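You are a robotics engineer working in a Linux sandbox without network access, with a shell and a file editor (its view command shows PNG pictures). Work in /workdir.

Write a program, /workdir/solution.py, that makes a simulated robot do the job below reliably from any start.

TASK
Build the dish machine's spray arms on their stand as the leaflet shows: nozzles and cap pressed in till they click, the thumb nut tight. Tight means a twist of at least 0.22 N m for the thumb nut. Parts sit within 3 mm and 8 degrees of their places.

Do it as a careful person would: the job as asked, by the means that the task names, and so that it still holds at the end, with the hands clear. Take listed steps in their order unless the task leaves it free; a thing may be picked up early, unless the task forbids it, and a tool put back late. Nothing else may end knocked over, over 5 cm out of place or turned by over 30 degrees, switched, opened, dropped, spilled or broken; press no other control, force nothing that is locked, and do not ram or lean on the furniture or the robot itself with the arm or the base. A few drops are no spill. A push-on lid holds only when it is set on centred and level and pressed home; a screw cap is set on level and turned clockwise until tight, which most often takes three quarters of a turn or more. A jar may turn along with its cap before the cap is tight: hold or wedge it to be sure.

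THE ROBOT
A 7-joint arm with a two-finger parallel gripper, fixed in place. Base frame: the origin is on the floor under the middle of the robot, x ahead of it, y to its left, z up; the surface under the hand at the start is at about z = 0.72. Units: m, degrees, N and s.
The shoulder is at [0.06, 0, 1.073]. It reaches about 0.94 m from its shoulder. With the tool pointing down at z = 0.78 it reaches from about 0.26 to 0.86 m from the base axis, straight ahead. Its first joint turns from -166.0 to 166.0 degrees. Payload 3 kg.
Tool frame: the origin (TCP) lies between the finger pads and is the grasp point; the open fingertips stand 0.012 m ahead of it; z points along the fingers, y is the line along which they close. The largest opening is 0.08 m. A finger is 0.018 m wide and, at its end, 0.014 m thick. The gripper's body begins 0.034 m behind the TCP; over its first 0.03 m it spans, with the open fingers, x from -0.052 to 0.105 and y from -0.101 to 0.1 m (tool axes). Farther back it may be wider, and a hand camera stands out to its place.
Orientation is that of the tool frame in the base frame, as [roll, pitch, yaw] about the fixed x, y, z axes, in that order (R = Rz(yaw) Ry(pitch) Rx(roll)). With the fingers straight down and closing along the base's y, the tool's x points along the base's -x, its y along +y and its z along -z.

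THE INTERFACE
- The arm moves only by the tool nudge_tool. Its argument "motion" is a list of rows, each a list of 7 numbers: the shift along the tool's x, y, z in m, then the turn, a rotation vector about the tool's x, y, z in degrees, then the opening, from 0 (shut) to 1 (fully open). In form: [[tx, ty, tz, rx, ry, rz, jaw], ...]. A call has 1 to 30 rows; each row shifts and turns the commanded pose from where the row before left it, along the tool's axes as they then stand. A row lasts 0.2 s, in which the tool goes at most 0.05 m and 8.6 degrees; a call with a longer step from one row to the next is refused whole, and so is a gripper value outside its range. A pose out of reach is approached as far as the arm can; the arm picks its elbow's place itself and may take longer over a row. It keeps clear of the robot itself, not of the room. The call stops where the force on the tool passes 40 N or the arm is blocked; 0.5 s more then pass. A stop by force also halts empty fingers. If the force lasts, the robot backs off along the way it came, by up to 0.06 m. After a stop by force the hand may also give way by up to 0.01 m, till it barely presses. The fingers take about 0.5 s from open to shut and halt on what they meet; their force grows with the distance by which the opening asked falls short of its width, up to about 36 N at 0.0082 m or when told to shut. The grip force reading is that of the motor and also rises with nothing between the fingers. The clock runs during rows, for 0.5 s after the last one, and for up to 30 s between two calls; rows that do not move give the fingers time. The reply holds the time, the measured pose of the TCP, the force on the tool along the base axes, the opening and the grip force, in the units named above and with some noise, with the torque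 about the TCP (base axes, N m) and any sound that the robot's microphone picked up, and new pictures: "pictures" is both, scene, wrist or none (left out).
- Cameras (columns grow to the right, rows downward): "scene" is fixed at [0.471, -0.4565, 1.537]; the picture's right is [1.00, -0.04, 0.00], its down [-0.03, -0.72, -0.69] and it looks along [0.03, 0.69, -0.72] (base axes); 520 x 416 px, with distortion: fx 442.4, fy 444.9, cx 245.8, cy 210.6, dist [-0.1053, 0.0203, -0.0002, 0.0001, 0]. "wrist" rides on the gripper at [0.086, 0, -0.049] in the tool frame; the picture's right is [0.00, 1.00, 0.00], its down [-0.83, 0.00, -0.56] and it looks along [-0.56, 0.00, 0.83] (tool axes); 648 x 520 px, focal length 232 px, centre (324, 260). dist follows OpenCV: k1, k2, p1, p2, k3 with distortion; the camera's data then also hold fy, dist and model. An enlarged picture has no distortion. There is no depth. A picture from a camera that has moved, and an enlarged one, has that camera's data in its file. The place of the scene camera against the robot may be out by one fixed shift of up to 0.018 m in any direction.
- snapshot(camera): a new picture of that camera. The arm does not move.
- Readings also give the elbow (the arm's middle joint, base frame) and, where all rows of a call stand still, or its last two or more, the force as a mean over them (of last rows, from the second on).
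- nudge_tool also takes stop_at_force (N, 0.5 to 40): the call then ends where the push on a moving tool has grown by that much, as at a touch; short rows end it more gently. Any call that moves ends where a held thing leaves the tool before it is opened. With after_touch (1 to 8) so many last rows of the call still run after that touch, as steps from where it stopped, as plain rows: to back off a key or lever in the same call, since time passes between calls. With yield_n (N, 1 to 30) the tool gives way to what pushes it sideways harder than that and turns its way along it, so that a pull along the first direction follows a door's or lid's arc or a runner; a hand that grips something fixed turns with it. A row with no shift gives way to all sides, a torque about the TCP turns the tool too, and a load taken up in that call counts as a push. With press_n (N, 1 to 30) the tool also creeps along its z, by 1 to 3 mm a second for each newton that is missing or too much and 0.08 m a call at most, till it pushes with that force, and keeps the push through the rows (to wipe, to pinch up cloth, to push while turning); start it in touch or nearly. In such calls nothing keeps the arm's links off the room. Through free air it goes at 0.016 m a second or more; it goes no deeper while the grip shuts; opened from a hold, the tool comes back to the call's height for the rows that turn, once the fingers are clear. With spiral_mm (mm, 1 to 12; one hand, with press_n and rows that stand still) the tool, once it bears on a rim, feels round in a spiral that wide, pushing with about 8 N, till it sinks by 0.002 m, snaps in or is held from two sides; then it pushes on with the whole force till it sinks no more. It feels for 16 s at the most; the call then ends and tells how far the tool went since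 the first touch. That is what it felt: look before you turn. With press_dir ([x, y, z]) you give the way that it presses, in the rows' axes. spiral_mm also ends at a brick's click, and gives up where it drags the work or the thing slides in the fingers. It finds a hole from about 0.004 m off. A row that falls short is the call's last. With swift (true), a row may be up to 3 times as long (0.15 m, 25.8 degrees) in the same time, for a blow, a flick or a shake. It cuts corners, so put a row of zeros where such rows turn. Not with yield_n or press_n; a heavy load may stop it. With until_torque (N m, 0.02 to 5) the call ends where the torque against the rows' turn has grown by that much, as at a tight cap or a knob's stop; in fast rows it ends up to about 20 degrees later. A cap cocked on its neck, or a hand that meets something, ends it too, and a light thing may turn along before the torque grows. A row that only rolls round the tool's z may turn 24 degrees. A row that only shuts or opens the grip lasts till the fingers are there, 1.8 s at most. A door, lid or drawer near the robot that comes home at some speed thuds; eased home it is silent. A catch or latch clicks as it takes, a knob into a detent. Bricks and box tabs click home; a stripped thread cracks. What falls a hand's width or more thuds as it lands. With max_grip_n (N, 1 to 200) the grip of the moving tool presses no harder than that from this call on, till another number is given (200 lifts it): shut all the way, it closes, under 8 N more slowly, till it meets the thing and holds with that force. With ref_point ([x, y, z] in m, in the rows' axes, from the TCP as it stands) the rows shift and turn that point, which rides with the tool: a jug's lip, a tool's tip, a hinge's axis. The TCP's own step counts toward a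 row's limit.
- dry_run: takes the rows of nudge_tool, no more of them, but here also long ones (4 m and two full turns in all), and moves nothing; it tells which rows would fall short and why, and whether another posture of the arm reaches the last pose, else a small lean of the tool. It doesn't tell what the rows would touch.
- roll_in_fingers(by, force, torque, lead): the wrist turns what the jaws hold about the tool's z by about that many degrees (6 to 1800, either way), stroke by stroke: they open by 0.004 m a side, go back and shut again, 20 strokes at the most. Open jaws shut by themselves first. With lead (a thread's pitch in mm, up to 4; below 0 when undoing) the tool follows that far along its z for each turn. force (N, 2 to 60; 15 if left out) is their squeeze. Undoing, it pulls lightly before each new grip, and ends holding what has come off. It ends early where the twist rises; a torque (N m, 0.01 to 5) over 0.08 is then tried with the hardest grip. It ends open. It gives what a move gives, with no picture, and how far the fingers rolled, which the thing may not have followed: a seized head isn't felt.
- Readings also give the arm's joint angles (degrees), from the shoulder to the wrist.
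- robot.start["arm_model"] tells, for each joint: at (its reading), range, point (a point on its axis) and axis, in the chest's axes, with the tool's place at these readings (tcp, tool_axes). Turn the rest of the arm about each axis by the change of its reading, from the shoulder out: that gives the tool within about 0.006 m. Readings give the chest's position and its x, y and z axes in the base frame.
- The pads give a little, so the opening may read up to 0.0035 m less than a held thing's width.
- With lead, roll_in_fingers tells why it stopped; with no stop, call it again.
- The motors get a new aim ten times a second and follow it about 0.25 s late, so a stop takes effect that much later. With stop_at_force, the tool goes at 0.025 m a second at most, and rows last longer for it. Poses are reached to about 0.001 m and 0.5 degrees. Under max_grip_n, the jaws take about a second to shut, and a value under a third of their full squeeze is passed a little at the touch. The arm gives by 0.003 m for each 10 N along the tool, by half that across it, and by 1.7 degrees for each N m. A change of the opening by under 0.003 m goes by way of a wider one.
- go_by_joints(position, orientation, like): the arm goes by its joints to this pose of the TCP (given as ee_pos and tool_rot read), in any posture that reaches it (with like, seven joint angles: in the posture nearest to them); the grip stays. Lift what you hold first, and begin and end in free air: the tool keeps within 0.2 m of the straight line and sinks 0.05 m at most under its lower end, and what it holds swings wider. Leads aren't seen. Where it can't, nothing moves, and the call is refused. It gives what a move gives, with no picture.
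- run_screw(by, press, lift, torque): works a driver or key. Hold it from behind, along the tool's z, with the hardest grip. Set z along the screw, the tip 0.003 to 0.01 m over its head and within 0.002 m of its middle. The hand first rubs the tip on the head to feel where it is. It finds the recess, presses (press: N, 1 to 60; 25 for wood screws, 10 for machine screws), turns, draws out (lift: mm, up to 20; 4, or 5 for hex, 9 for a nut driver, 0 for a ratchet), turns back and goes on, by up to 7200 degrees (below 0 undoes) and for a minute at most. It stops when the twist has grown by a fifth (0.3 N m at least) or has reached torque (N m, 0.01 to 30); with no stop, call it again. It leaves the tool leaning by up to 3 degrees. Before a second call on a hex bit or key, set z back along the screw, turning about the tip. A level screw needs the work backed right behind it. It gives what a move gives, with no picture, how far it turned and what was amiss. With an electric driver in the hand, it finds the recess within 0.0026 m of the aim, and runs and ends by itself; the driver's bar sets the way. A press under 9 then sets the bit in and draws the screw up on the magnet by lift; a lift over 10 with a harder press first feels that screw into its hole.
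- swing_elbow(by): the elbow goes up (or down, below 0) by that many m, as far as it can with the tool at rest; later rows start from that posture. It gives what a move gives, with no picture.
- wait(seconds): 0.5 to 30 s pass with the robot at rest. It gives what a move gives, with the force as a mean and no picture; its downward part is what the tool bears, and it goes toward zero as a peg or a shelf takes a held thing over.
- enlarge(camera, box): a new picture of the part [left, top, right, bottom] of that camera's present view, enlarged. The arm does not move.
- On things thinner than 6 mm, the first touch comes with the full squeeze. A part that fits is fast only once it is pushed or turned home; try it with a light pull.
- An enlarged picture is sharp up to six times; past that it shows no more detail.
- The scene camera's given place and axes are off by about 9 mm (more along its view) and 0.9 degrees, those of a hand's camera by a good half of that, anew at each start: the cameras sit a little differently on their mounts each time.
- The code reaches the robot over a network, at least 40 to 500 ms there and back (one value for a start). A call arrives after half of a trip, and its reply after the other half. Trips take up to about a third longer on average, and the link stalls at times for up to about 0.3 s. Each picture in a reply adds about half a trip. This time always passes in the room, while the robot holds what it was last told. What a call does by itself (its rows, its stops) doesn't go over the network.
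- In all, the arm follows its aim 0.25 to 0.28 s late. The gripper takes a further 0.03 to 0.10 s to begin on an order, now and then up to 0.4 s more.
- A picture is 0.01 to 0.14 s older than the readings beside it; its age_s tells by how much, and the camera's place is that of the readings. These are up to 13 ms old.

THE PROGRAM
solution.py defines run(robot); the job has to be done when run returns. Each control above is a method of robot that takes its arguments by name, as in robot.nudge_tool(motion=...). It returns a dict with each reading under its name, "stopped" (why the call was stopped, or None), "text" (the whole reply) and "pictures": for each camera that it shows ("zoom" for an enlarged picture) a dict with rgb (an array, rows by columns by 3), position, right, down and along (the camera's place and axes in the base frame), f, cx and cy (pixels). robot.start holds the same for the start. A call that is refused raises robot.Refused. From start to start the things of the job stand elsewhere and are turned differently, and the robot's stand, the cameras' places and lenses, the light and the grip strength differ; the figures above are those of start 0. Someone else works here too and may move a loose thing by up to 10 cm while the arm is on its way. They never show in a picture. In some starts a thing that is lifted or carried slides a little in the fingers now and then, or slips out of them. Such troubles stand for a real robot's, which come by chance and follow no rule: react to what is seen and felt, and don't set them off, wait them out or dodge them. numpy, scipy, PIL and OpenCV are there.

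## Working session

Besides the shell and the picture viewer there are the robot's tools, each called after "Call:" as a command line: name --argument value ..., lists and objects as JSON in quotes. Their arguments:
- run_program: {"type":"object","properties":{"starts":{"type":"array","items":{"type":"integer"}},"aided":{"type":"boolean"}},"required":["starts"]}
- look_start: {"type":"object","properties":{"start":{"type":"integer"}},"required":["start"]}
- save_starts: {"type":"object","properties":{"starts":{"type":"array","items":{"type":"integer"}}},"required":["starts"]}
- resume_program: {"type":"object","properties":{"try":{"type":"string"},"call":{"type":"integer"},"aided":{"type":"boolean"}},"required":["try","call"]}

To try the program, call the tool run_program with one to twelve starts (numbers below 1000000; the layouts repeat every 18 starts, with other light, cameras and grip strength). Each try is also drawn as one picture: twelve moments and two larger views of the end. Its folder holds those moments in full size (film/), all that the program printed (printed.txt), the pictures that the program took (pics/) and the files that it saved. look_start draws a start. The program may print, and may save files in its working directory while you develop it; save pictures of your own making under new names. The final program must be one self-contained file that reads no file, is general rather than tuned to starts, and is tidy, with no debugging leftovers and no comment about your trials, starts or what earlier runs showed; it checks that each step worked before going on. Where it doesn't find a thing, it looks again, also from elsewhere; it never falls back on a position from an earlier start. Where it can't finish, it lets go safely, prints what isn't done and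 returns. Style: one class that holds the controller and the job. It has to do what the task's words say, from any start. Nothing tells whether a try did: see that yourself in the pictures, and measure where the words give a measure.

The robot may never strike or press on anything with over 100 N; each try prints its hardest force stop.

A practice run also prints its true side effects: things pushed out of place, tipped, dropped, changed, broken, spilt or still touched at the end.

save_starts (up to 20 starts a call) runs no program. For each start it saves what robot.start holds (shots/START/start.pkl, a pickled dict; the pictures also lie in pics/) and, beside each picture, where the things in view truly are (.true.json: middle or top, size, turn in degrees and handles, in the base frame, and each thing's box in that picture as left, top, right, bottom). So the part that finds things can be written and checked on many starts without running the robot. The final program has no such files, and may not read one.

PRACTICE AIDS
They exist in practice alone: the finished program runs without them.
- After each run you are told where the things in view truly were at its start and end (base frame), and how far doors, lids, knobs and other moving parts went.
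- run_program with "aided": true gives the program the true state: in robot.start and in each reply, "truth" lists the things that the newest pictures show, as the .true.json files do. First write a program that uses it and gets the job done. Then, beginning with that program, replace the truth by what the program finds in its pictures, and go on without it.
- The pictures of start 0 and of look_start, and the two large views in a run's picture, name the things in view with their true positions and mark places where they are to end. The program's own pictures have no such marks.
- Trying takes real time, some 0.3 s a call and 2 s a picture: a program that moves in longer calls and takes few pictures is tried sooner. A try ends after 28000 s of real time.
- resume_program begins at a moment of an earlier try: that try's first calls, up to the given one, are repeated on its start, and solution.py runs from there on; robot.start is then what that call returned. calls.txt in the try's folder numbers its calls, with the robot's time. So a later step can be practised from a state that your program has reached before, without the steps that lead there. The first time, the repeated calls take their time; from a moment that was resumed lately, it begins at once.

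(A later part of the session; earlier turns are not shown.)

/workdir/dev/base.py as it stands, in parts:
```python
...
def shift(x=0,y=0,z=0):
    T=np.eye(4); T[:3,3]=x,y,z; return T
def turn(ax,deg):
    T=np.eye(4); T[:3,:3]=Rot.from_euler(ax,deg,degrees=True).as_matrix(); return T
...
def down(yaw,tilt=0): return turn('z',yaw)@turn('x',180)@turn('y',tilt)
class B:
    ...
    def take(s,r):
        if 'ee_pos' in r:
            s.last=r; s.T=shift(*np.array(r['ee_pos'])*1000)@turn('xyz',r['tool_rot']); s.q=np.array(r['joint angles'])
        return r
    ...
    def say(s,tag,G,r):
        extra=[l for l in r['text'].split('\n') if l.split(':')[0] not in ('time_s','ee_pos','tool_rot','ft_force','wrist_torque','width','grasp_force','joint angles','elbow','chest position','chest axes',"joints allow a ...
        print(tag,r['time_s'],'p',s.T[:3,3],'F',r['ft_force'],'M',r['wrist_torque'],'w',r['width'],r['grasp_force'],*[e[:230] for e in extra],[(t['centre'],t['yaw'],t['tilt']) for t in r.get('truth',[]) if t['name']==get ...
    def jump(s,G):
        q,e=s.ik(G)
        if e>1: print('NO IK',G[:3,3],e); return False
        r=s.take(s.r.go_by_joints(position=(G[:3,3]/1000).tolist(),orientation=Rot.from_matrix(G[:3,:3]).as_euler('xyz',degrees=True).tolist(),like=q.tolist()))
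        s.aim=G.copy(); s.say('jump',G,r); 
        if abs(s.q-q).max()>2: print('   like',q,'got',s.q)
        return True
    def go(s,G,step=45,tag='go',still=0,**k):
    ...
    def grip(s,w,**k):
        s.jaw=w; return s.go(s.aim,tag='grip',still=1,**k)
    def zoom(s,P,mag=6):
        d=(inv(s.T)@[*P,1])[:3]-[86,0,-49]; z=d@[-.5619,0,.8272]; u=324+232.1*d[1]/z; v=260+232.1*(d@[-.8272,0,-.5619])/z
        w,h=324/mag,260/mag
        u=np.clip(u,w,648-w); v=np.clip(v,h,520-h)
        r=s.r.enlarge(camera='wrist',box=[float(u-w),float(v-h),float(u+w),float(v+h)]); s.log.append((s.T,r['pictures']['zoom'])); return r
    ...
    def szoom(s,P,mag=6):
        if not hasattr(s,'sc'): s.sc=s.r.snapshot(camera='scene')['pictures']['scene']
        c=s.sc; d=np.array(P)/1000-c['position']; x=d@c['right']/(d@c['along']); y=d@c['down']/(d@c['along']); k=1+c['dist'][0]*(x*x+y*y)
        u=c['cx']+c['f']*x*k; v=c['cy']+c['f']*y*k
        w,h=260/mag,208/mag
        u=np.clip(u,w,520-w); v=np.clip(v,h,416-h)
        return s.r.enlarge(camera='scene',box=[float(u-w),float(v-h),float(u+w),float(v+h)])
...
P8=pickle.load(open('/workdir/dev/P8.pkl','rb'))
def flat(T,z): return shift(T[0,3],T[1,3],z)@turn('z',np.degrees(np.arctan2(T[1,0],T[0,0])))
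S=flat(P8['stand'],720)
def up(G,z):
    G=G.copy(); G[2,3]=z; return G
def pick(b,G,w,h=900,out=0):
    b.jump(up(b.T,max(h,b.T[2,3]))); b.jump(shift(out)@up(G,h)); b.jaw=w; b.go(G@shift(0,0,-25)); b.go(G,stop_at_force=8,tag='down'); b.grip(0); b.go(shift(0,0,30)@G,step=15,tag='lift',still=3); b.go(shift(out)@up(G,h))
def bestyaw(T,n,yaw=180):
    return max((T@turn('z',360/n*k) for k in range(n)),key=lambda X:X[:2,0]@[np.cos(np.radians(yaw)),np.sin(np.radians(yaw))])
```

```bash
cd /workdir && cat src/00_head.py src/01_shapes.py src/20_vision.py; cat dev/eng.py; sed -n '/^def run/,$p' solution.py
```

```text
"""Builds the dish machine's spray arm set on its stand, in the leaflet's order.

Lengths are in mm and angles in degrees; poses are 4 x 4 matrices in the base frame.
A thing's own frame has its origin in the middle of its underside and z upward.
"""
from types import SimpleNamespace as Record

import cv2
import numpy as np
from numpy.linalg import inv, norm
from scipy.optimize import least_squares
from scipy.spatial.transform import Rotation


def shift(x=0.0, y=0.0, z=0.0):
    pose = np.eye(4)
    pose[:3, 3] = x, y, z
    return pose


def turn(axis, angle):
    i, j = {"x": (1, 2), "y": (2, 0), "z": (0, 1)}[axis]
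    pose = np.eye(4)
    pose[i, i] = pose[j, j] = np.cos(np.radians(angle))
    pose[j, i] = np.sin(np.radians(angle))
    pose[i, j] = -pose[j, i]
    return pose


def to_pose(vector):
    """Pose from a shift and a rotation vector."""
    pose = shift(*vector[:3])
    pose[:3, :3] = Rotation.from_rotvec(vector[3:], degrees=True).as_matrix()
    return pose


def to_vector(pose):
    return np.r_[pose[:3, 3], Rotation.from_matrix(pose[:3, :3]).as_rotvec(degrees=True)]


def apply(pose, points):
    return np.asarray(points) @ pose[:3, :3].T + pose[:3, 3]


def unit(vectors):
    return vectors / (norm(vectors, axis=-1, keepdims=True) + 1e-9)


def angle(a, b):
    return np.degrees(np.arccos(np.clip(unit(a) @ unit(b), -1, 1)))


def grid(*axes):
    return np.stack(np.meshgrid(*axes, indexing="ij"), -1).reshape(-1, len(axes)).astype(float)


def circle(radius, sides=48):
    a = np.arange(sides) * 2 * np.pi / sides
    return radius * np.c_[np.cos(a), np.sin(a)]


def rectangle(x, y, radius=0):
    corners = np.array([(1, 1), (-1, 1), (-1, -1), (1, -1)]) * (x - radius, y - radius)
    if not radius:
        return corners.astype(float)
    a = np.radians(np.arange(4)[:, None] * 90 + np.linspace(0, 90, 7))
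    return (corners[:, None] + radius * np.stack([np.cos(a), np.sin(a)], -1)).reshape(-1, 2)


def solid(outline, levels, at=np.eye(4), hollow=False):
    """A convex outline swept along z; a level is z, or (z, growth of the outline there)."""
    z, growth = np.array([v if isinstance(v, tuple) else (v, 0) for v in levels], float).T
    outline = np.array(outline, float)
    normals = unit(np.roll(outline, -1, 0) - outline)[:, ::-1] * (1, -1)
    return Record(outline=outline, normals=normals, offsets=(normals * outline).sum(1), z=z,
                  growth=growth, at=at, back=inv(at), hollow=hollow)


def solid_distance(s, points):
    """Signed distance of points from one solid; a hollow is open at both ends."""
    p = apply(s.back, points)
    if len(s.outline) >= 48:
        side = np.hypot(p[:, 0], p[:, 1]) - s.outline[0, 0]
    else:
        side = (s.normals @ p[:, :2].T - s.offsets[:, None]).max(0)
    side -= np.interp(p[:, 2], s.z, s.growth)
    end = np.maximum(s.z[0] - p[:, 2], p[:, 2] - s.z[-1]) - s.hollow
    return np.where((side > 0) & (end > 0), np.hypot(side, end), np.maximum(side, end))


def distance(solids, points):
    """Signed distance of points from a union of solids less its hollows."""
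    d = np.min([solid_distance(s, points) for s in solids if not s.hollow], 0)
    inside = d < 0
    if inside.any():
        for s in solids:
            if s.hollow:
                d[inside] = np.maximum(d[inside], -solid_distance(s, points[inside]))
    return d


def solid_edges(s, spacing):
    """Samples of a solid's edges: point, tangent and the normals of the two faces that meet."""
    count, before = len(s.outline), np.roll(s.normals, 1, 0)
    mitre = (s.normals + before) / (1 + (s.normals * before).sum(1))[:, None]
    loops = [np.c_[s.outline + g * mitre, np.full(count, z)] for z, g in zip(s.z, s.growth)]
    walls = [unit(np.c_[s.normals * dz, np.full(count, -dg)]) * (-1 if s.hollow else 1)
             for dz, dg in zip(np.diff(s.z), np.diff(s.growth))]
    lid = np.tile([0.0, 0.0, 1.0], (count, 1))
    faces, rows = [-lid, *walls, lid], []
    for k, loop in enumerate(loops):
        sides = np.roll(loop, -1, 0) - loop
        ends = np.cumsum(norm(sides, axis=1))
        n = max(14, int(ends[-1] / spacing))
        along = (np.arange(n) + 0.5) * ends[-1] / n
        i = np.searchsorted(ends, along)
        points = loop[i] + sides[i] - unit(sides[i]) * (ends[i] - along)[:, None]
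        rows.append(np.stack([points, unit(sides[i]), faces[k][i], faces[k + 1][i]], 1))
    for k, wall in enumerate([] if s.hollow else walls):
        rise = loops[k + 1] - loops[k]
        n = int(round(norm(rise[0]) / spacing))
        rows += [np.stack([loops[k] + rise * (j + 0.5) / n, unit(rise), wall, np.roll(wall, 1, 0)], 1)
                 for j in range(n)]
    rows = np.concatenate(rows) @ s.at[:3, :3].T
    rows[:, 0] += s.at[:3, 3]
    return rows


def shape(solids, spacing, colour="plain", period=0):
    """A thing's model; period is the turn about z after which it looks the same (0: round)."""
    kept = []
    for s in solids:
        rows = solid_edges(s, spacing)
        others = [o for o in solids if o is not s and not o.hollow]
        if others and not s.hollow:
            rows = rows[distance(others, rows[:, 0] - 0.2 * (rows[:, 2] + rows[:, 3])) > 0]
        kept.append(rows)
    points, tangents, left, right = np.concatenate(kept).transpose(1, 0, 2)
    low, high = points.min(0), points.max(0)
    cloud = np.random.default_rng(0).uniform(low, high, (3000, 3))
    return Record(solids=solids, points=points, tangents=tangents, left=left, right=right,
                  sharp=(left * right).sum(1) < 0.88, low=low, high=high, middle=(low + high) / 2,
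                  size=norm(high - low), body=cloud[distance(solids, cloud) < 0][:150],
                  colour=colour, period=period, outlines={})


def nozzle(stem, colour):
    return shape([solid(circle(stem), [(0, -1.9), 2.3, 8]),
                  solid(circle(9.5), [8, 18, (24, -3.2)]),
                  solid(circle(2.4), [23.9, 24], hollow=True)], 1.3, colour)


def spray_arm(length, width, height, holes, bore):
    boss = [(30, width), (22, 22), (-22, 22), (-30, width),
            (-30, -width), (-22, -22), (22, -22), (30, -width)]
    return shape([solid(rectangle(length, width, 8), [0, height]), solid(boss, [0, height]),
                  solid(rectangle(12.4, 12.4), [0, height], hollow=True)]
                 + [solid(circle(bore), [0, height], shift(x), True) for x in holes], 3.5, period=180)


def washer(radius):
    bore = solid(circle(8.3), [(0, 1.2), 1.2, 8.8, (10, 1.2)], hollow=True)
    return [solid(circle(radius), [0, 10]), bore]


def cradle(x):
    horn = [(17, 28), (25.3, 28), (25.3, 39), (21.3, 39), (17, 33.5)]
    across = turn("z", 90) @ turn("x", 90)
    return [solid(rectangle(6, 25.3), [8, 28], shift(x))] + [
        solid(horn, [-6, 6], shift(x) @ turn("z", a) @ across) for a in (0, 180)]


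WASH_HOLES = (-52, 52, -92, 92, -132, 132)
CORNER_HOLES = (-172, 172)
RINSE_HOLES = (-56, 56, -102, 102)
RACK_HOLES = grid([-79.5, -26.5, 26.5, 79.5], [-53, 0, 53], [16])
SHAPES = {
    "rack": shape([solid(rectangle(106, 79.5), [0, 16])]
                  + [solid(circle(5.3), [0, 16], shift(x, y), True) for x, y, _ in RACK_HOLES],
                  6, "yellow", 180),
    "mat": shape([solid(rectangle(140, 105), [0, 8])], 6, "green", 180),
    "leaflet": shape([solid(rectangle(195, 1.5), [0, 290], turn("x", -25))], 8, period=360),
    "stand": shape([solid(rectangle(170, 50), [0, 8]), solid(circle(8), [8, 101, (104, -2.4)]),
                    solid(circle(4.9), [104, 130, (133, -0.9)]), *cradle(-148), *cradle(148)],
                   3.5, period=180),
    "thrust ring": shape(washer(22), 2.2),
    "hub": shape([solid(circle(19), [0, 10]), solid(rectangle(12, 12), [10, 67, (69, -1.3)]),
                  solid(circle(8.3), [0, 69], hollow=True)], 2.2, period=90),
    "wash arm": spray_arm(192, 15.5, 20, WASH_HOLES + CORNER_HOLES, 5.1),
    "wash nozzle": nozzle(4.8, "plain"),
    "corner nozzle": nozzle(4.8, "red"),
    "spacer": shape([solid(rectangle(18, 18, 3), [0, 24]),
                     solid(rectangle(12.4, 12.4), [(0, 0.8), 0.8, 23.2, (24, 0.8)], hollow=True)],
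                    2.2, period=90),
    "rinse arm": spray_arm(120, 11, 16, RINSE_HOLES, 4.5),
    "collar": shape(washer(19), 2.2, "yellow"),
    "thumb nut": shape([solid(circle(18, 12), [0, 16], turn("z", 15)),
                        solid(circle(5), [0, 16], hollow=True)], 2, period=30),
    "rinse nozzle": nozzle(3.8, "blue"),
    "cap": shape([solid(circle(9.5), [0, 13, (17, -3.5)])], 1.3, "yellow"),
}
    # ---- Pictures and model fitting ----

    def view(self, picture, wrist=True):
        """A picture with its camera's pose, its edge tensor and its colour classes."""
        given = shift(*np.asarray(picture["position"]) * 1000)
        axes = np.array([picture["right"], picture["down"], picture["along"]]).T
        given[:3, :3] = Rotation.from_matrix(axes).as_matrix()
        rgb = np.ascontiguousarray(picture["rgb"], np.uint8)
        f, centre = picture["f"], np.array([picture["cx"], picture["cy"]], float)
        if "dist" in picture:
            lens = np.array([[f, 0, centre[0]], [0, picture["fy"], centre[1]], [0, 0, 1]])
            plain = np.array([[f, 0, centre[0]], [0, f, centre[1]], [0, 0, 1]])
            rgb = cv2.undistort(rgb, lens, np.array(picture["dist"], float), None, plain)
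        level = cv2.GaussianBlur(np.log(rgb.astype(np.float32) + 40), (0, 0), 0.8)
        gx, gy = (cv2.Scharr(level, cv2.CV_32F, *d, scale=1 / 32) for d in ((1, 0), (0, 1)))
        tensor = np.dstack([(a * b) @ np.full(3, 1 / 3, np.float32)
                            for a, b in ((gx, gx), (gx, gy), (gy, gy))])
        hue, saturation, value = cv2.split(cv2.cvtColor(rgb, cv2.COLOR_RGB2HSV))
        vivid = (saturation > 90) & (value > 45)
        colours = {"red": vivid & ((hue < 8) | (hue > 168)) & (saturation > 120),
                   "yellow": vivid & (hue >= 11) & (hue < 38),
                   "green": vivid & (hue >= 45) & (hue < 88),
                   "blue": vivid & (hue >= 98) & (hue < 130) & (saturation > 150)}
        colours["plain"] = ~np.any(list(colours.values()), 0)
        return Record(rgb=rgb, f=f, centre=centre, given=given, tensor=tensor, colours=colours, maps={},
                      pose=given @ self.camera_fix if wrist else given, size=np.array(rgb.shape[1::-1]),
                      free=np.ones(rgb.shape[:2], bool))

    @staticmethod
    def project(view, points):
        """Pixels and depths of points."""
        local = (points - view.pose[:3, 3]) @ view.pose[:3, :3]
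        depth = np.maximum(local[..., 2:], 1)
        return view.centre + view.f * local[..., :2] / depth, depth[..., 0]

    @staticmethod
    def lookup(image, pixels):
        """An image's values at pixels, zero outside it."""
        u, v = np.moveaxis(np.rint(pixels).astype(int), -1, 0)
        inside = (u > 1) & (v > 1) & (u < image.shape[1] - 2) & (v < image.shape[0] - 2)
        return image[v * inside, u * inside] * inside

    @staticmethod
    def strength(tensor, nx, ny):
        """How surely an edge with this normal is there, from 0 to 1."""
        xx, xy, yy = np.moveaxis(tensor, -1, 0)
        across = np.maximum(xx * nx * nx + 2 * xy * nx * ny + yy * ny * ny, 0)
        excess = np.maximum(np.sqrt(across) - 1.5 * np.sqrt(np.maximum(xx + yy - across, 0)) - 0.002, 0)
        return excess / (excess + 0.012)

    @staticmethod
    def visible(model, eye):
        """Which of a model's edge samples show from a point in its frame."""
        away = eye - model.middle
        key = (*np.rint(unit(away) * 40).astype(int), int(4 * np.log(norm(away))))
        if key not in model.outlines:
            rays = unit(eye - model.points)
            left, right = (model.left * rays).sum(1) > 0, (model.right * rays).sum(1) > 0
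            index = np.flatnonzero((left ^ right) | (model.sharp & left & right))
            starts = model.points[index] + 0.15 * (model.left[index] + model.right[index])
            steps = np.geomspace(0.8, 0.6 * model.size, 14)
            probes = starts[:, None] + rays[index, None] * steps[:, None]
            gaps = distance(model.solids, probes.reshape(-1, 3)).reshape(len(index), -1)
            model.outlines[key] = index[gaps.min(1) > -0.1]
        return model.outlines[key]

    def edges(self, model, pose, view, most=600):
        """A model's visible edge samples: points, their pixels, normals in the picture, depths."""
        index = self.visible(model, (view.pose[:3, 3] - pose[:3, 3]) @ pose[:3, :3])
        if len(index) > most:
            index = index[np.linspace(0, len(index) - 1, most).astype(int)]
        points = apply(pose, model.points[index])
        pixels, depth = self.project(view, points)
        ahead = self.project(view, points + 0.1 * model.tangents[index] @ pose[:3, :3].T)[0]
        return points, pixels, unit(ahead - pixels)[:, ::-1] * (1, -1), depth

    def match(self, model, pose, view, reach):
        """For each edge sample in sight, the best edge of the picture within reach (mm) of it."""
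        points, pixels, normals, depth = self.edges(model, pose, view)
        seen = self.lookup(view.free, pixels)
        if seen.sum() < 8:
            return None
        points, pixels, normals, depth = points[seen], pixels[seen], normals[seen], depth[seen]
        scale = view.f / depth
        span = np.maximum(reach * scale, 1.3)
        half = int(min(span.max(), 60)) + 2
        steps = np.arange(-half, half + 1)
        spots = (pixels[:, None] + normals[:, None] * steps[:, None]).astype(np.float32)
        tensor = cv2.remap(view.tensor, spots, None, cv2.INTER_LINEAR)
        s = self.strength(tensor, normals[:, :1], normals[:, 1:])
        before, here, after = s[:, :-2], s[:, 1:-1], s[:, 2:]
        offset = steps[1:-1] + np.clip((after - before) / (4 * here - 2 * (before + after) + 1e-6), -0.5, 0.5)
        worth = here * (here >= before) * (here > after) * np.exp(-(offset / span[:, None]) ** 2)
        best = np.arange(len(points)), worth.argmax(1)
        slope = np.c_[normals, -(normals * (pixels - view.centre)).sum(1) / view.f] @ view.pose[:3, :3].T
        return Record(points=points, slope=slope, gap=offset[best] / scale, worth=worth[best],
                      scale=scale, span=span / scale)

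    def fit(self, model, pose, views, reaches=(2, 1.4, 1, 0.7, 0.5, 0.35), prior=None):
        """Moves a model onto the pictures' edges; returns its score and pose.

        prior is (pose, axes, spreads): how far, in these axes, it may shift and turn from that pose.
        """
        home, axes, spreads = prior or (pose, np.eye(3), (6, 6, 6, 20, 20, 20))
        spring = np.kron(np.eye(2), axes.T) / np.array(spreads, float)[:, None]
        for reach in reaches:
            found = [m for m in (self.match(model, pose, view, reach) for view in views) if m]
            if not found:
                return 0.0, pose
            points, slope, gap, worth, scale, span = (
                np.concatenate([vars(m)[name] for m in found]) for name in vars(found[0]))
            middle = apply(pose, model.middle)
            rows = np.c_[slope, np.radians(np.cross(points - middle, slope))]
            drift = np.r_[middle - apply(home, model.middle), to_vector(pose @ inv(home))[3:]]
            step = np.zeros(6)
            for _ in range(4):
                weight = worth / (1 + ((gap - rows @ step) / (0.4 * span)) ** 2) / (0.1 + 2 / scale ** 2)
                step = np.linalg.solve(rows.T * weight @ rows + spring.T @ spring,
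                                       rows.T * weight @ gap - spring.T @ spring @ drift)
            pose = shift(*middle) @ to_pose(step) @ shift(*-middle) @ pose
        return self.score(model, pose, views), pose

    def score(self, model, pose, views):
        """How well the pictures bear a model out at a pose, by edges and colour, from 0 to 1."""
        total = count = 0
        for view in views:
            found = self.match(model, pose, view, 0.5)
            if found:
                pixels = self.project(view, apply(pose, model.body))[0]
                seen = self.lookup(view.free, pixels)
                share = self.lookup(view.colours[model.colour], pixels)[seen].mean() if seen.any() else 1
                total += found.worth.sum() * min(1, share / (0.6 if model.colour == "plain" else 0.25))
                count += len(found.worth)
        return total / max(count, 40)

    def edge_maps(self, view, radius):
        """For eight directions, the strongest edge within radius pixels of each pixel."""
        if 0 not in view.maps:
            view.maps[0] = np.array([self.strength(view.tensor, *np.float32((np.cos(a), np.sin(a)))) * 255
                                     for a in np.arange(8) * np.pi / 8]).astype(np.uint8)
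        if radius not in view.maps:
            disc = cv2.getStructuringElement(cv2.MORPH_ELLIPSE, (2 * radius + 1,) * 2)
            view.maps[radius] = np.array([cv2.GaussianBlur(cv2.dilate(m, disc), (0, 0), radius / 2)
                                          for m in view.maps[0]])
        return view.maps[radius]

    def scan(self, model, pose, offsets, views, tolerance):
        """The edge score of a model at a pose shifted by each of the offsets."""
        total, count = np.zeros(len(offsets)), np.zeros(len(offsets))
        for view in views:
            points, _, normals, depth = self.edges(model, pose, view, 64)
            maps = self.edge_maps(view, int(np.ceil(1.5 ** np.rint(
                np.log(tolerance * view.f / max(depth.mean(), 60)) / np.log(1.5)) - 0.6)))
            way = np.rint(np.arctan2(normals[:, 1], normals[:, 0]) * 8 / np.pi).astype(int) % 8
            a = np.float32((points - view.pose[:3, 3]) @ view.pose[:3, :3]).T[:, None, :]
            b = np.float32(offsets @ view.pose[:3, :3]).T[:, :, None]
            zoom = np.float32(view.f) / np.maximum(a[2] + b[2], 1)
            u, v = (((a[i] + b[i]) * zoom + np.float32(view.centre[i] + 0.5)).astype(np.int32) for i in (0, 1))
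            inside = (u >= 0) & (v >= 0) & (u < view.size[0]) & (v < view.size[1])
            flat = (v * int(view.size[0]) + u) * inside
            inside &= view.free.ravel()[flat]
            total += (maps.ravel()[flat + way * view.free.size] * inside).sum(1)
            count += inside.sum(1)
        return total / 255 / np.maximum(count, 55)

import sys; sys.path.insert(0,'/workdir/dev')
src=open('/workdir/src/00_head.py').read()+open('/workdir/src/01_shapes.py').read()+'\nclass V:\n'+open('/workdir/src/20_vision.py').read()
exec(src)
np.set_printoptions(precision=2,suppress=True,linewidth=200)
def draw(v,model,pose,view,crop=True,size=430,im=None):
    pts,px,n,d=v.edges(model,pose,view)
    im=view.rgb[...,::-1].copy(); lo=np.zeros(2,int); hi=view.size
    if crop: lo=np.clip(px.min(0)-12,0,view.size-20).astype(int); hi=np.clip(px.max(0)+12,20,view.size).astype(int)
    s=size/max(hi-lo); im=cv2.resize(im[lo[1]:hi[1],lo[0]:hi[0]],None,fx=s,fy=s,interpolation=cv2.INTER_CUBIC)
    for p in (px-lo+.5)*s-.5: cv2.circle(im,tuple(np.rint(p*8).astype(int)),7,(255,0,255),-1,cv2.LINE_AA,3)
    return im
def run(robot):
    b=B(robot); b.jaw=30; b.watch='wash nozzle'; robot.snapshot(camera='scene')
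    print('--nozzle press_n'); pick(b,shift(547,-419,739)@down(140),29)
    G=S@shift(130,0,46+19)@down(0); b.jump(up(G,900)); b.go(shift(0,0,11)@G,still=2,tag='A'); b.go(b.aim,still=8,press_n=12,tag='PRESS');  b.go(b.aim,still=4,press_n=12,tag='PRESS'); b.go(shift(0,0,2)@b.aim,still=2,tag='pull');  b.go(shift(0,0,-2)@b.aim); b.grip(28); b.go(up(G,900))
    print('--nozzle tilted'); pick(b,shift(558,-304,736)@down(0,45)@shift(0,0,-3.5),29)
    G=S@shift(-91,0,46+16)@down(-90,45)@shift(0,0,-3.5); b.jump(up(G,900)); b.go(shift(0,0,12)@G,still=2,tag='A'); 
    for z in (8,6,4,2,0,-2): b.go(shift(0,0,z)@G,still=2,tag='press %d'%z)
    b.go(G); b.grip(28); b.go(up(G,900))
    print('--nozzle off 2.5'); pick(b,shift(567,-249,739)@down(180),29)
    G=S@shift(-130+2.5,0,46+19)@down(0); b.jump(up(G,900)); b.go(shift(0,0,11)@G,still=2,tag='A'); b.go(b.aim,still=3,press_n=12,spiral_mm=4,tag='SPIRAL'); b.grip(28); b.go(up(G,900))
    G=S@down(-90)
    b.near=100
    b.watch='square spacer'; print('--spacer'); pick(b,bestyaw(flat(P8['spacer'],728),4,210)@shift(0,0,23)@down(0),48)
    b.jump(up(G,900)); b.go(up(G,880),still=2); b.go(up(G,820),stop_at_force=8,tag='IN'); b.grip(44); b.go(up(G,900))
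    b.watch='short rinse arm'; print('--rinse'); A=bestyaw(flat(P8['rinse arm'],728),2); K=shift(-41,0,16)@down(0,0); pick(b,A@K,34)
    H=S@turn('z',-90)@K; b.jump(up(H,900)); b.go(up(H,872),still=3,tag='A'); b.go(up(H,812),stop_at_force=8,tag='IN'); b.grip(32); b.go(up(H,900))
    b.watch='bronze collar'; print('--collar'); pick(b,bestyaw(P8['collar'],36,180)@shift(0,0,13.5)@down(0),50)
    b.jump(up(G,900)); b.go(up(G,870),still=2); b.go(up(G,825),stop_at_force=8,tag='IN'); b.grip(46); b.go(up(G,900))
    b.watch='thumb nut'; print('--nut'); pick(b,bestyaw(flat(P8['thumb nut'],728),12,210)@shift(0,0,16)@down(0),48)
    b.jump(up(G,900)); b.go(up(G,872),still=2); b.zoom(b.T[:3,3]-[0,0,15],3); robot.snapshot(camera='scene'); b.go(up(G,835),stop_at_force=5,tag='IN')
    for k in range(6):
        r=b.take(robot.roll_in_fingers(by=1080,force=20,torque=.3,lead=1.5)); b.say('ROLL',G,r)
        if r['stopped']: break
    b.szoom((458,5,830)); b.zoom(b.T[:3,3],3)
    print(r['text']); print(' '*3000)
```

```bash
cd /workdir && cut -c1-260 runs/009_start8/printed.txt | head -60; tail -30 runs/008_start8/calls.txt | cut -c1-150; grep -n -A28 "nozzle" runs/008_start8/printed.txt | cut -c1-220 | head -70; ls runs/008_start8 runs/009_start8
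```

```text
--nozzle press_n
jump 135.1 p [457.8 -86.2 899.7] F [0.4, -0.8, 0.4] M [0.02, -0.01, 0.04] w 0.0275 0.0 []
jump 138.6 p [ 547.1 -419.2  900.4] F [0.3, 0.3, -0.1] M [0.01, -0.03, 0.02] w 0.0275 0.1 []
go 140.2 p [ 546.3 -418.7  763.9] F [-0.7, -0.6, 0.2] M [0.0, -0.03, -0.02] w 0.0286 0.0 [([0.547, -0.419, 0.732], 143.0, 0)]
down 142.1 p [ 546.7 -418.8  739.3] F [0.1, 0.9, -0.2] M [0.0, 0.02, -0.01] w 0.0286 0.0 [([0.547, -0.419, 0.732], 143.0, 0)]
grip 143.5 p [ 546.6 -418.7  739.2] F [0.3, -0.6, 1.4] M [0.01, -0.02, 0.01] w 0.0176 23.9 mean force: [0.02, 0.01, -0.22] [([0.547, -0.419, 0.732], 143.0, 0)]
lift 145.4 p [ 546.4 -418.6  768.8] F [-0.4, -0.2, 0.9] M [0.0, 0.03, 0.03] w 0.0176 24.3 mean force: [0.4, -0.16, 0.31] [([0.547, -0.419, 0.762], 143.0, 0)]
go 146.8 p [ 546.4 -419.   899.1] F [0.9, 0.4, -0.1] M [-0.03, 0.02, 0.01] w 0.0176 24.4 [([0.547, -0.419, 0.892], 143.0, 0)]
jump 150.4 p [ 458.1 -125.3  900.2] F [0.7, -0.3, -0.4] M [-0.01, 0.01, 0.0] w 0.0176 24.0 [([0.458, -0.125, 0.893], -87.0, 0)]
   like [ -17.44   -3.82    0.    152.84   -0.01   30.98 -107.33] got [ -21.6   -3.9    4.3  152.8    0.4   31.3 -107.3]
A 152.2 p [ 457.9 -125.1  795.6] F [0.6, 0.4, 0.0] M [0.01, 0.01, 0.04] w 0.0176 23.4 mean force: [0.36, -0.43, -0.27] [([0.458, -0.125, 0.789], -87.0, 0)]
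PRESS 154.9 p [ 458.1 -125.   787.2] F [-4.2, 0.8, 12.1] M [0.05, -0.07, 0.01] w 0.0176 24.6 mean force: [-2.65, 0.68, 8.34] [([0.458, -0.125, 0.78], -87.0, 0)]
PRESS 156.7 p [ 458.1 -125.   787.2] F [-5.3, 1.3, 14.9] M [0.07, -0.02, 0.0] w 0.0176 23.4 mean force: [-4.4, 1.12, 12.59] [([0.458, -0.125, 0.78], -87.0, 0)]
pull 158.1 p [ 458.  -125.   787.2] F [-3.0, 1.1, 7.2] M [-0.02, -0.03, -0.01] w 0.0176 24.1 mean force: [-2.4, 0.74, 6.4] [([0.458, -0.125, 0.78], -87.0, 0)]
go 159.2 p [ 458.  -125.   787.2] F [-4.4, 2.1, 12.0] M [0.02, 0.04, -0.05] w 0.0176 24.3 [([0.458, -0.125, 0.78], -87.0, 0)]
grip 161.0 p [ 457.9 -125.   787.3] F [0.6, 0.0, 1.1] M [-0.01, -0.01, 0.0] w 0.028 0.0 mean force: [-0.49, 0.13, 0.89] [([0.458, -0.125, 0.78], -87.0, 0)]
go 162.5 p [ 457.7 -126.1  894.8] F [0.9, 0.2, -0.6] M [-0.01, 0.01, 0.0] w 0.028 0.0 []
--nozzle tilted
jump 163.6 p [ 457.8 -126.1  899.6] F [0.2, 0.1, 0.0] M [0.04, 0.0, 0.04] w 0.028 0.0 []
jump 166.7 p [ 555.3 -304.5  899.3] F [-0.3, 0.0, 0.6] M [0.02, 0.01, -0.01] w 0.028 0.0 []
   like [ -90.1    36.09   43.58  133.63  -60.07  -15.1  -176.03] got [ -88.6   35.7   41.7  132.4  -64.6  -15.5 -171.2]
go 168.3 p [ 537.5 -302.8  757. ] F [0.0, 0.3, -0.1] M [0.04, -0.01, 0.01] w 0.0291 0.2 [([0.558, -0.304, 0.732], 87.0, 0)]
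down 170.5 p [ 554.2 -302.3  740.6] F [0.4, 1.9, 2.2] M [-0.01, 0.13, -0.05] w 0.0291 0.0 stopped in row 1: the force on the tool changed by as much as was asked; the commanded pose now lies on the row's line, as far along as the tool got [([0.558, -0.304, 0.7
grip 172.0 p [ 553.9 -302.6  740.6] F [-0.4, -0.1, 0.0] M [-0.01, 0.01, -0.01] w 0.0179 23.7 mean force: [0.21, 0.2, 0.55] [([0.558, -0.303, 0.732], 87.0, 0)]
lift 173.8 p [ 555.3 -305.4  768.1] F [-0.3, 0.4, 0.3] M [0.04, 0.02, 0.04] w 0.0179 24.3 mean force: [0.05, -0.12, -0.11] [([0.559, -0.305, 0.76], 87.0, 0)]
go 175.2 p [ 554.4 -304.1  898.9] F [0.2, 1.0, 0.5] M [0.0, 0.01, -0.03] w 0.0179 24.5 [([0.558, -0.304, 0.891], 87.0, 0)]
Traceback (most recent call last):
  File "solution.py", line 105, in run
    G=S@shift(-91,0,46+16)@down(-90,45)@shift(0,0,-3.5); b.jump(up(G,900)); b.go(shift(0,0,12)@G,still=2,tag='A');
                                                         ~~~~~~^^^^^^^^^^^
  File "solution.py", line 42, in jump
    r=s.take(s.r.go_by_joints(position=(G[:3,3]/1000).tolist(),orientation=Rot.from_matrix(G[:3,:3]).as_euler('xyz',degrees=True).tolist(),like=q.tolist()))
             ~~~~~~~~~~~~~~~~^^^^^^^^^^^^^^^^^^^^^^^^^^^^^^^^^^^^^^^^^^^^^^^^^^^^^^^^^^^^^^^^^^^^^^^^^^^^^^^^^^^^^^^^^^^^^^^^^^^^^^^^^^^^^^^^^^^^^^^^^^^^^^
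Refused: it found no way there; nothing moved
55 91.7 s nudge_tool
56 93.5 s nudge_tool
57 95.0 s nudge_tool
58 96.8 s nudge_tool
59 98.2 s nudge_tool
60 101.5 s go_by_joints
61 103.4 s nudge_tool
62 103.7 s enlarge
63 105.3 s nudge_tool
64 106.7 s nudge_tool
65 108.3 s nudge_tool
66 109.8 s nudge_tool
67 111.2 s nudge_tool
68 112.7 s nudge_tool
69 114.1 s nudge_tool
70 115.6 s nudge_tool
71 117.0 s nudge_tool
72 118.4 s nudge_tool
73 119.9 s nudge_tool
74 121.4 s nudge_tool
75 122.8 s nudge_tool
76 124.3 s nudge_tool
77 125.7 s nudge_tool
78 126.8 s nudge_tool
79 128.2 s nudge_tool
80 129.2 s nudge_tool
81 131.1 s nudge_tool
82 132.2 s nudge_tool
83 132.5 s enlarge
84 133.0 s enlarge
50:--nozzle
51-jump 87.6 p [458.7  45.6 899.8] err [ 0.2  0.1 -0.3] F [-0.3, -0.3, 0.1] M [-0.01, -0.01, 0.0] w 0.0399 0.1 
52-jump 90.3 p [ 469.1 -460.6  899.7] err [-0.5 -0.4 -0.3] F [-0.4, 0.6, -0.2] M [-0.01, 0.02, 0.02] w 0.0399 0.0 
53-go 91.7 p [ 469.5 -461.1  767.2] err [-0.1 -0.9  0.2] F [-0.5, -0.2, 0.4] M [0.01, 0.04, 0.03] w 0.0289 0.0 
54-down 93.5 p [ 468.9 -460.5  742.5] err [-0.7 -0.3  0.5] F [-0.2, -0.5, -0.3] M [-0.01, -0.03, 0.02] w 0.0289 0.0 
55-grip 95.0 p [ 468.9 -460.5  742.7] err [-0.7 -0.3  0.7] F [0.0, -0.8, -0.6] M [0.0, 0.02, -0.01] w 0.0176 24.8  mean force: [0.09, -0.13, 0.12]
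56-lift 96.8 p [ 469.1 -460.4  771.8] err [-0.5 -0.2 -0.2] F [-0.7, 1.2, 0.1] M [0.03, 0.04, -0.03] w 0.0176 24.0  mean force: [-0.19, 0.01, 0.22]
57-go 98.2 p [ 469.4 -459.9  899.5] err [-0.2  0.3 -0.5] F [-0.2, -0.2, 0.1] M [0.03, -0.01, -0.01] w 0.0176 23.8 
58-jump 101.5 p [458.8 -85.7 900. ] err [0.34 0.47 0.  ] F [-0.6, -0.3, 0.3] M [0.0, 0.0, 0.03] w 0.0176 23.9 
59-go 103.4 p [458.3 -86.9 802.2] err [-0.16 -0.73  0.2 ] F [-0.6, -0.4, 0.9] M [-0.01, -0.01, -0.01] w 0.0176 24.7  mean force: [0.21, -0.51, -0.63]
60-press 9 105.3 p [458.7 -86.9 797.6] err [ 0.24 -0.73  1.6 ] F [-1.2, -1.1, 3.7] M [-0.03, 0.05, 0.03] w 0.0176 23.8  mean force: [-1.87, -1.05, 3.91]
61-press 7 106.7 p [458.7 -86.7 796.5] err [ 0.24 -0.53  2.5 ] F [-2.3, -0.2, 5.2] M [0.02, 0.03, -0.01] w 0.0176 23.4  mean force: [-2.14, 0.41, 5.46]
62-press 5 108.3 p [458.6 -86.6 795.6] err [ 0.14 -0.43  3.6 ] F [-1.4, -0.9, 7.9] M [-0.01, 0.02, 0.04] w 0.0176 24.2  mean force: [-1.15, -0.38, 7.78]
63-press 4 109.8 p [458.5 -86.6 794. ] err [ 0.04 -0.43  3.  ] F [-0.3, -1.6, 5.6] M [-0.04, 0.05, -0.01] w 0.0176 24.1  mean force: [-0.72, 0.05, 7.6]
64-press 3 111.2 p [458.7 -86.6 792.2] err [ 0.24 -0.43  2.2 ] F [-2.7, 1.3, 7.4] M [0.0, 0.02, 0.01] w 0.0176 23.8  mean force: [-2.6, 0.74, 6.43] heard: snap
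65-press 2 112.7 p [458.7 -86.6 791.7] err [ 0.24 -0.43  2.7 ] F [-3.0, 1.2, 6.6] M [-0.01, 0.06, -0.02] w 0.0176 24.3  mean force: [-2.69, 0.69, 7.02]
66-press 1 114.1 p [458.8 -86.6 791.5] err [ 0.34 -0.43  3.5 ] F [-3.6, 0.8, 7.7] M [-0.02, 0.03, 0.01] w 0.0176 24.3  mean force: [-3.05, 0.76, 7.83]
67-press 0 115.6 p [458.8 -86.6 791.3] err [ 0.34 -0.43  4.3 ] F [-2.2, 0.6, 10.0] M [-0.05, 0.06, 0.03] w 0.0176 24.6  mean force: [-1.84, -0.06, 10.19]
68-press -1 117.0 p [458.8 -86.6 791.3] err [ 0.34 -0.43  5.3 ] F [-1.9, -0.1, 12.3] M [-0.05, 0.05, 0.01] w 0.0176 24.5  mean force: [-2.5, 0.47, 12.6]
69-press -2 118.4 p [458.8 -86.5 791.2] err [ 0.34 -0.33  6.2 ] F [-1.6, 0.1, 15.1] M [-0.06, 0.06, 0.01] w 0.0176 23.9  mean force: [-3.51, 0.59, 15.2]
70-press -3 119.9 p [458.8 -86.4 791. ] err [ 0.34 -0.23  7.  ] F [-3.5, 1.8, 18.2] M [-0.08, 0.05, -0.01] w 0.0176 24.0  mean force: [-3.78, 0.88, 17.57]
71-press -4 121.4 p [458.7 -86.  790.9] err [0.24 0.17 7.9 ] F [-4.3, 1.4, 19.6] M [-0.02, 0.08, 0.0] w 0.0176 23.9  mean force: [-4.95, 1.27, 20.15]
72-press -5 122.8 p [458.9 -86.  790.1] err [0.44 0.17 8.1 ] F [-7.0, 2.4, 21.5] M [-0.01, 0.11, -0.06] w 0.0177 24.3  mean force: [-7.52, 1.88, 21.78]
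73-press -6 124.3 p [459.  -86.3 788.8] err [ 0.54 -0.13  7.8 ] F [-7.4, 1.1, 21.1] M [0.03, 0.15, -0.05] w 0.0176 24.0  mean force: [-7.71, 1.58, 21.56]
74-press -7 125.7 p [458.9 -86.3 788.4] err [ 0.44 -0.13  8.4 ] F [-5.3, 0.2, 22.4] M [0.01, 0.08, 0.0] w 0.0176 23.7  mean force: [-6.07, 0.84, 22.56]
75-go 126.8 p [458.9 -86.3 788.6] err [ 0.44 -0.13  1.6 ] F [0.6, -0.6, 5.1] M [-0.02, 0.04, -0.03] w 0.0176 23.8 
76-pull 128.2 p [458.  -85.9 788.8] err [-0.46  0.27 -0.2 ] F [-1.0, -0.6, -0.4] M [0.0, 0.01, 0.05] w 0.0176 23.6  mean force: [-0.62, 0.35, 0.12]
77-go 129.2 p [458.1 -85.9 788.8] err [-0.36  0.27  1.8 ] F [-1.9, 0.6, 5.1] M [0.01, 0.02, 0.01] w 0.0176 23.9 
78-grip 131.1 p [458.1 -85.8 788.8] err [-0.36  0.37  1.8 ] F [-0.9, -0.9, -0.6] M [0.02, 0.01, 0.0] w 0.0273 0.2  mean force: [-0.19, -0.15, -0.01]
runs/008_start8:
calls.txt
film
film.png
log.pkl
pics
printed.txt
solution.py

runs/009_start8:
calls.txt
film
film.png
pics
printed.txt
solution.py
```

View /workdir/runs/009_start8/film.png

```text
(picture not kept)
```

```bash
cd /workdir && cat dev/base.py > solution.py && cat >> solution.py <<'EOF'

def run(robot):
    b=B(robot); b.jaw=30; b.watch='wash nozzle'; robot.snapshot(camera='scene')
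    print('--nozzle press_n'); pick(b,shift(547,-419,739)@down(140),29)
    G=S@shift(130,0,46+19)@down(0); b.jump(up(G,900)); b.go(shift(0,0,11)@G,still=2,tag='A'); b.go(b.aim,still=8,press_n=18,yield_n=2,tag='PRESS');  b.go(b.aim,still=4,press_n=18,tag='PRESS'); b.go(shift(0,0,4)@b.aim,still=2,tag='pull');   b.grip(28); b.go(up(G,900))
    print('--nozzle tilted'); pick(b,shift(558,-304,736)@down(150,45)@shift(0,0,-3.5),29)
    G=S@shift(-91,0,46+16)@down(-90,45)@shift(0,0,-3.5); b.jump(up(G,900)); b.go(shift(0,0,12)@G,still=2,tag='A'); 
    for z in (8,6,4,2,0,-2,-4): b.go(shift(0,0,z)@G,still=2,tag='press %d'%z)
    b.go(G); b.grip(28); b.go(up(G,900))
    print('--nozzle off 2.5'); pick(b,shift(567,-249,739)@down(180),29)
    G=S@shift(-130+2.5,0,46+19)@down(0); b.jump(up(G,900)); b.go(shift(0,0,11)@G,still=2,tag='A'); r=b.go(b.aim,still=3,press_n=18,spiral_mm=4,tag='SPIRAL'); print(r['text']); b.grip(28); b.go(up(G,900))
    G=S@down(-90)
    b.near=100
    b.watch='square spacer'; print('--spacer'); pick(b,bestyaw(flat(P8['spacer'],728),4,210)@shift(0,0,23)@down(0),48)
    b.jump(up(G,900)); b.go(up(G,880),still=2); b.go(up(G,820),stop_at_force=8,tag='IN'); b.grip(44); b.go(up(G,900))
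    b.watch='short rinse arm'; print('--rinse'); A=bestyaw(flat(P8['rinse arm'],728),2); K=shift(-41,0,16)@down(0,0); pick(b,A@K,34)
    H=S@turn('z',-90)@K; b.jump(up(H,900)); b.go(up(H,872),still=3,tag='A'); b.go(up(H,812),stop_at_force=8,tag='IN'); b.grip(32); b.go(up(H,900))
    b.watch='bronze collar'; print('--collar'); pick(b,bestyaw(P8['collar'],36,180)@shift(0,0,13.5)@down(0),50)
    b.jump(up(G,900)); b.go(up(G,870),still=2); b.go(up(G,825),stop_at_force=8,tag='IN'); b.grip(46); b.go(up(G,900))
    b.watch='thumb nut'; print('--nut'); pick(b,bestyaw(flat(P8['thumb nut'],728),12,210)@shift(0,0,16)@down(0),48)
    b.jump(up(G,900)); b.go(up(G,872),still=2); b.zoom(b.T[:3,3]-[0,0,15],3); robot.snapshot(camera='scene'); b.go(up(G,835),stop_at_force=5,tag='IN')
    for k in range(6):
        r=b.take(robot.roll_in_fingers(by=1080,force=20,torque=.3,lead=1.5)); b.say('ROLL',G,r)
        if r['stopped']: break
    b.szoom((458,5,830)); b.zoom(b.T[:3,3],3)
    print(r['text']); print(' '*3000)
EOF
```

```text
(no output)
```

Call:
resume_program --try "008_start8" --call 84 --aided true

```text
start 8: the program ran to its end; ended at 329 s after 98 calls; force stops 1, the hardest at 40 N; side effects: arm stand is still touched; picture: runs/010_start8/film.png
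truly, at the start (base frame, m): spindle stand middle [0.458, 0.005, 0.785], turned -90.0 degrees; thrust ring middle [0.25, 0.298, 0.725], turned -173.0 degrees; square hub middle [0.275, 0.399, 0.758], turned -71.0 degrees; long wash arm middle [0.301, 0.026, 0.73], turned -90.0 degrees; square spacer middle [0.527, 0.347, 0.74], turned 46.0 degrees; short rinse arm middle [0.445, 0.424, 0.736], turned -1.0 degrees; bronze collar middle [0.593, 0.339, 0.732], turned -64.0 degrees; thumb nut middle [0.412, 0.266, 0.736], turned -88.0 degrees; spindle cap middle [0.622, 0.197, 0.729], turned -27.0 degrees; wash nozzle middle [0.558, -0.304, 0.732], turned 87.0 degrees; wash nozzle middle [0.547, -0.419, 0.732], turned 143.0 degrees; wash nozzle middle [0.359, -0.175, 0.732], turned 116.0 degrees; wash nozzle middle [0.469, -0.46, 0.732], turned -147.0 degrees; wash nozzle middle [0.256, -0.199, 0.732], turned -136.0 degrees; wash nozzle middle [0.567, -0.249, 0.732], turned -52.0 degrees; corner nozzle middle [0.299, -0.227, 0.732], turned 104.0 degrees
truly, at the end (base frame, m): spindle stand middle [0.458, 0.005, 0.785], turned -90.0 degrees; thrust ring middle [0.458, 0.005, 0.74], turned 136.0 degrees; long wash arm middle [0.458, 0.004, 0.765], turned -90.0 degrees; square spacer middle [0.458, 0.004, 0.787], turned 0.0 degrees; short rinse arm middle [0.459, 0.005, 0.807], turned 0.0 degrees; bronze collar middle [0.458, 0.005, 0.82], turned -72.0 degrees; thumb nut middle [0.458, 0.005, 0.841], turned 150.0 degrees; spindle cap middle [0.622, 0.197, 0.729], turned -27.0 degrees; wash nozzle middle [0.459, 0.095, 0.783], turned 116.0 degrees; wash nozzle middle [0.458, -0.126, 0.78], turned -87.0 degrees; wash nozzle middle [0.359, -0.175, 0.732], turned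 116.0 degrees; wash nozzle middle [0.458, -0.087, 0.778], turned -16.0 degrees; wash nozzle middle [0.256, -0.199, 0.732], turned -136.0 degrees; wash nozzle middle [0.459, 0.133, 0.78], turned 39.0 degrees; corner nozzle middle [0.299, -0.227, 0.732], turned 104.0 degrees; corner nozzle middle [0.62, -0.152, 0.732], turned -74.0 degrees
```

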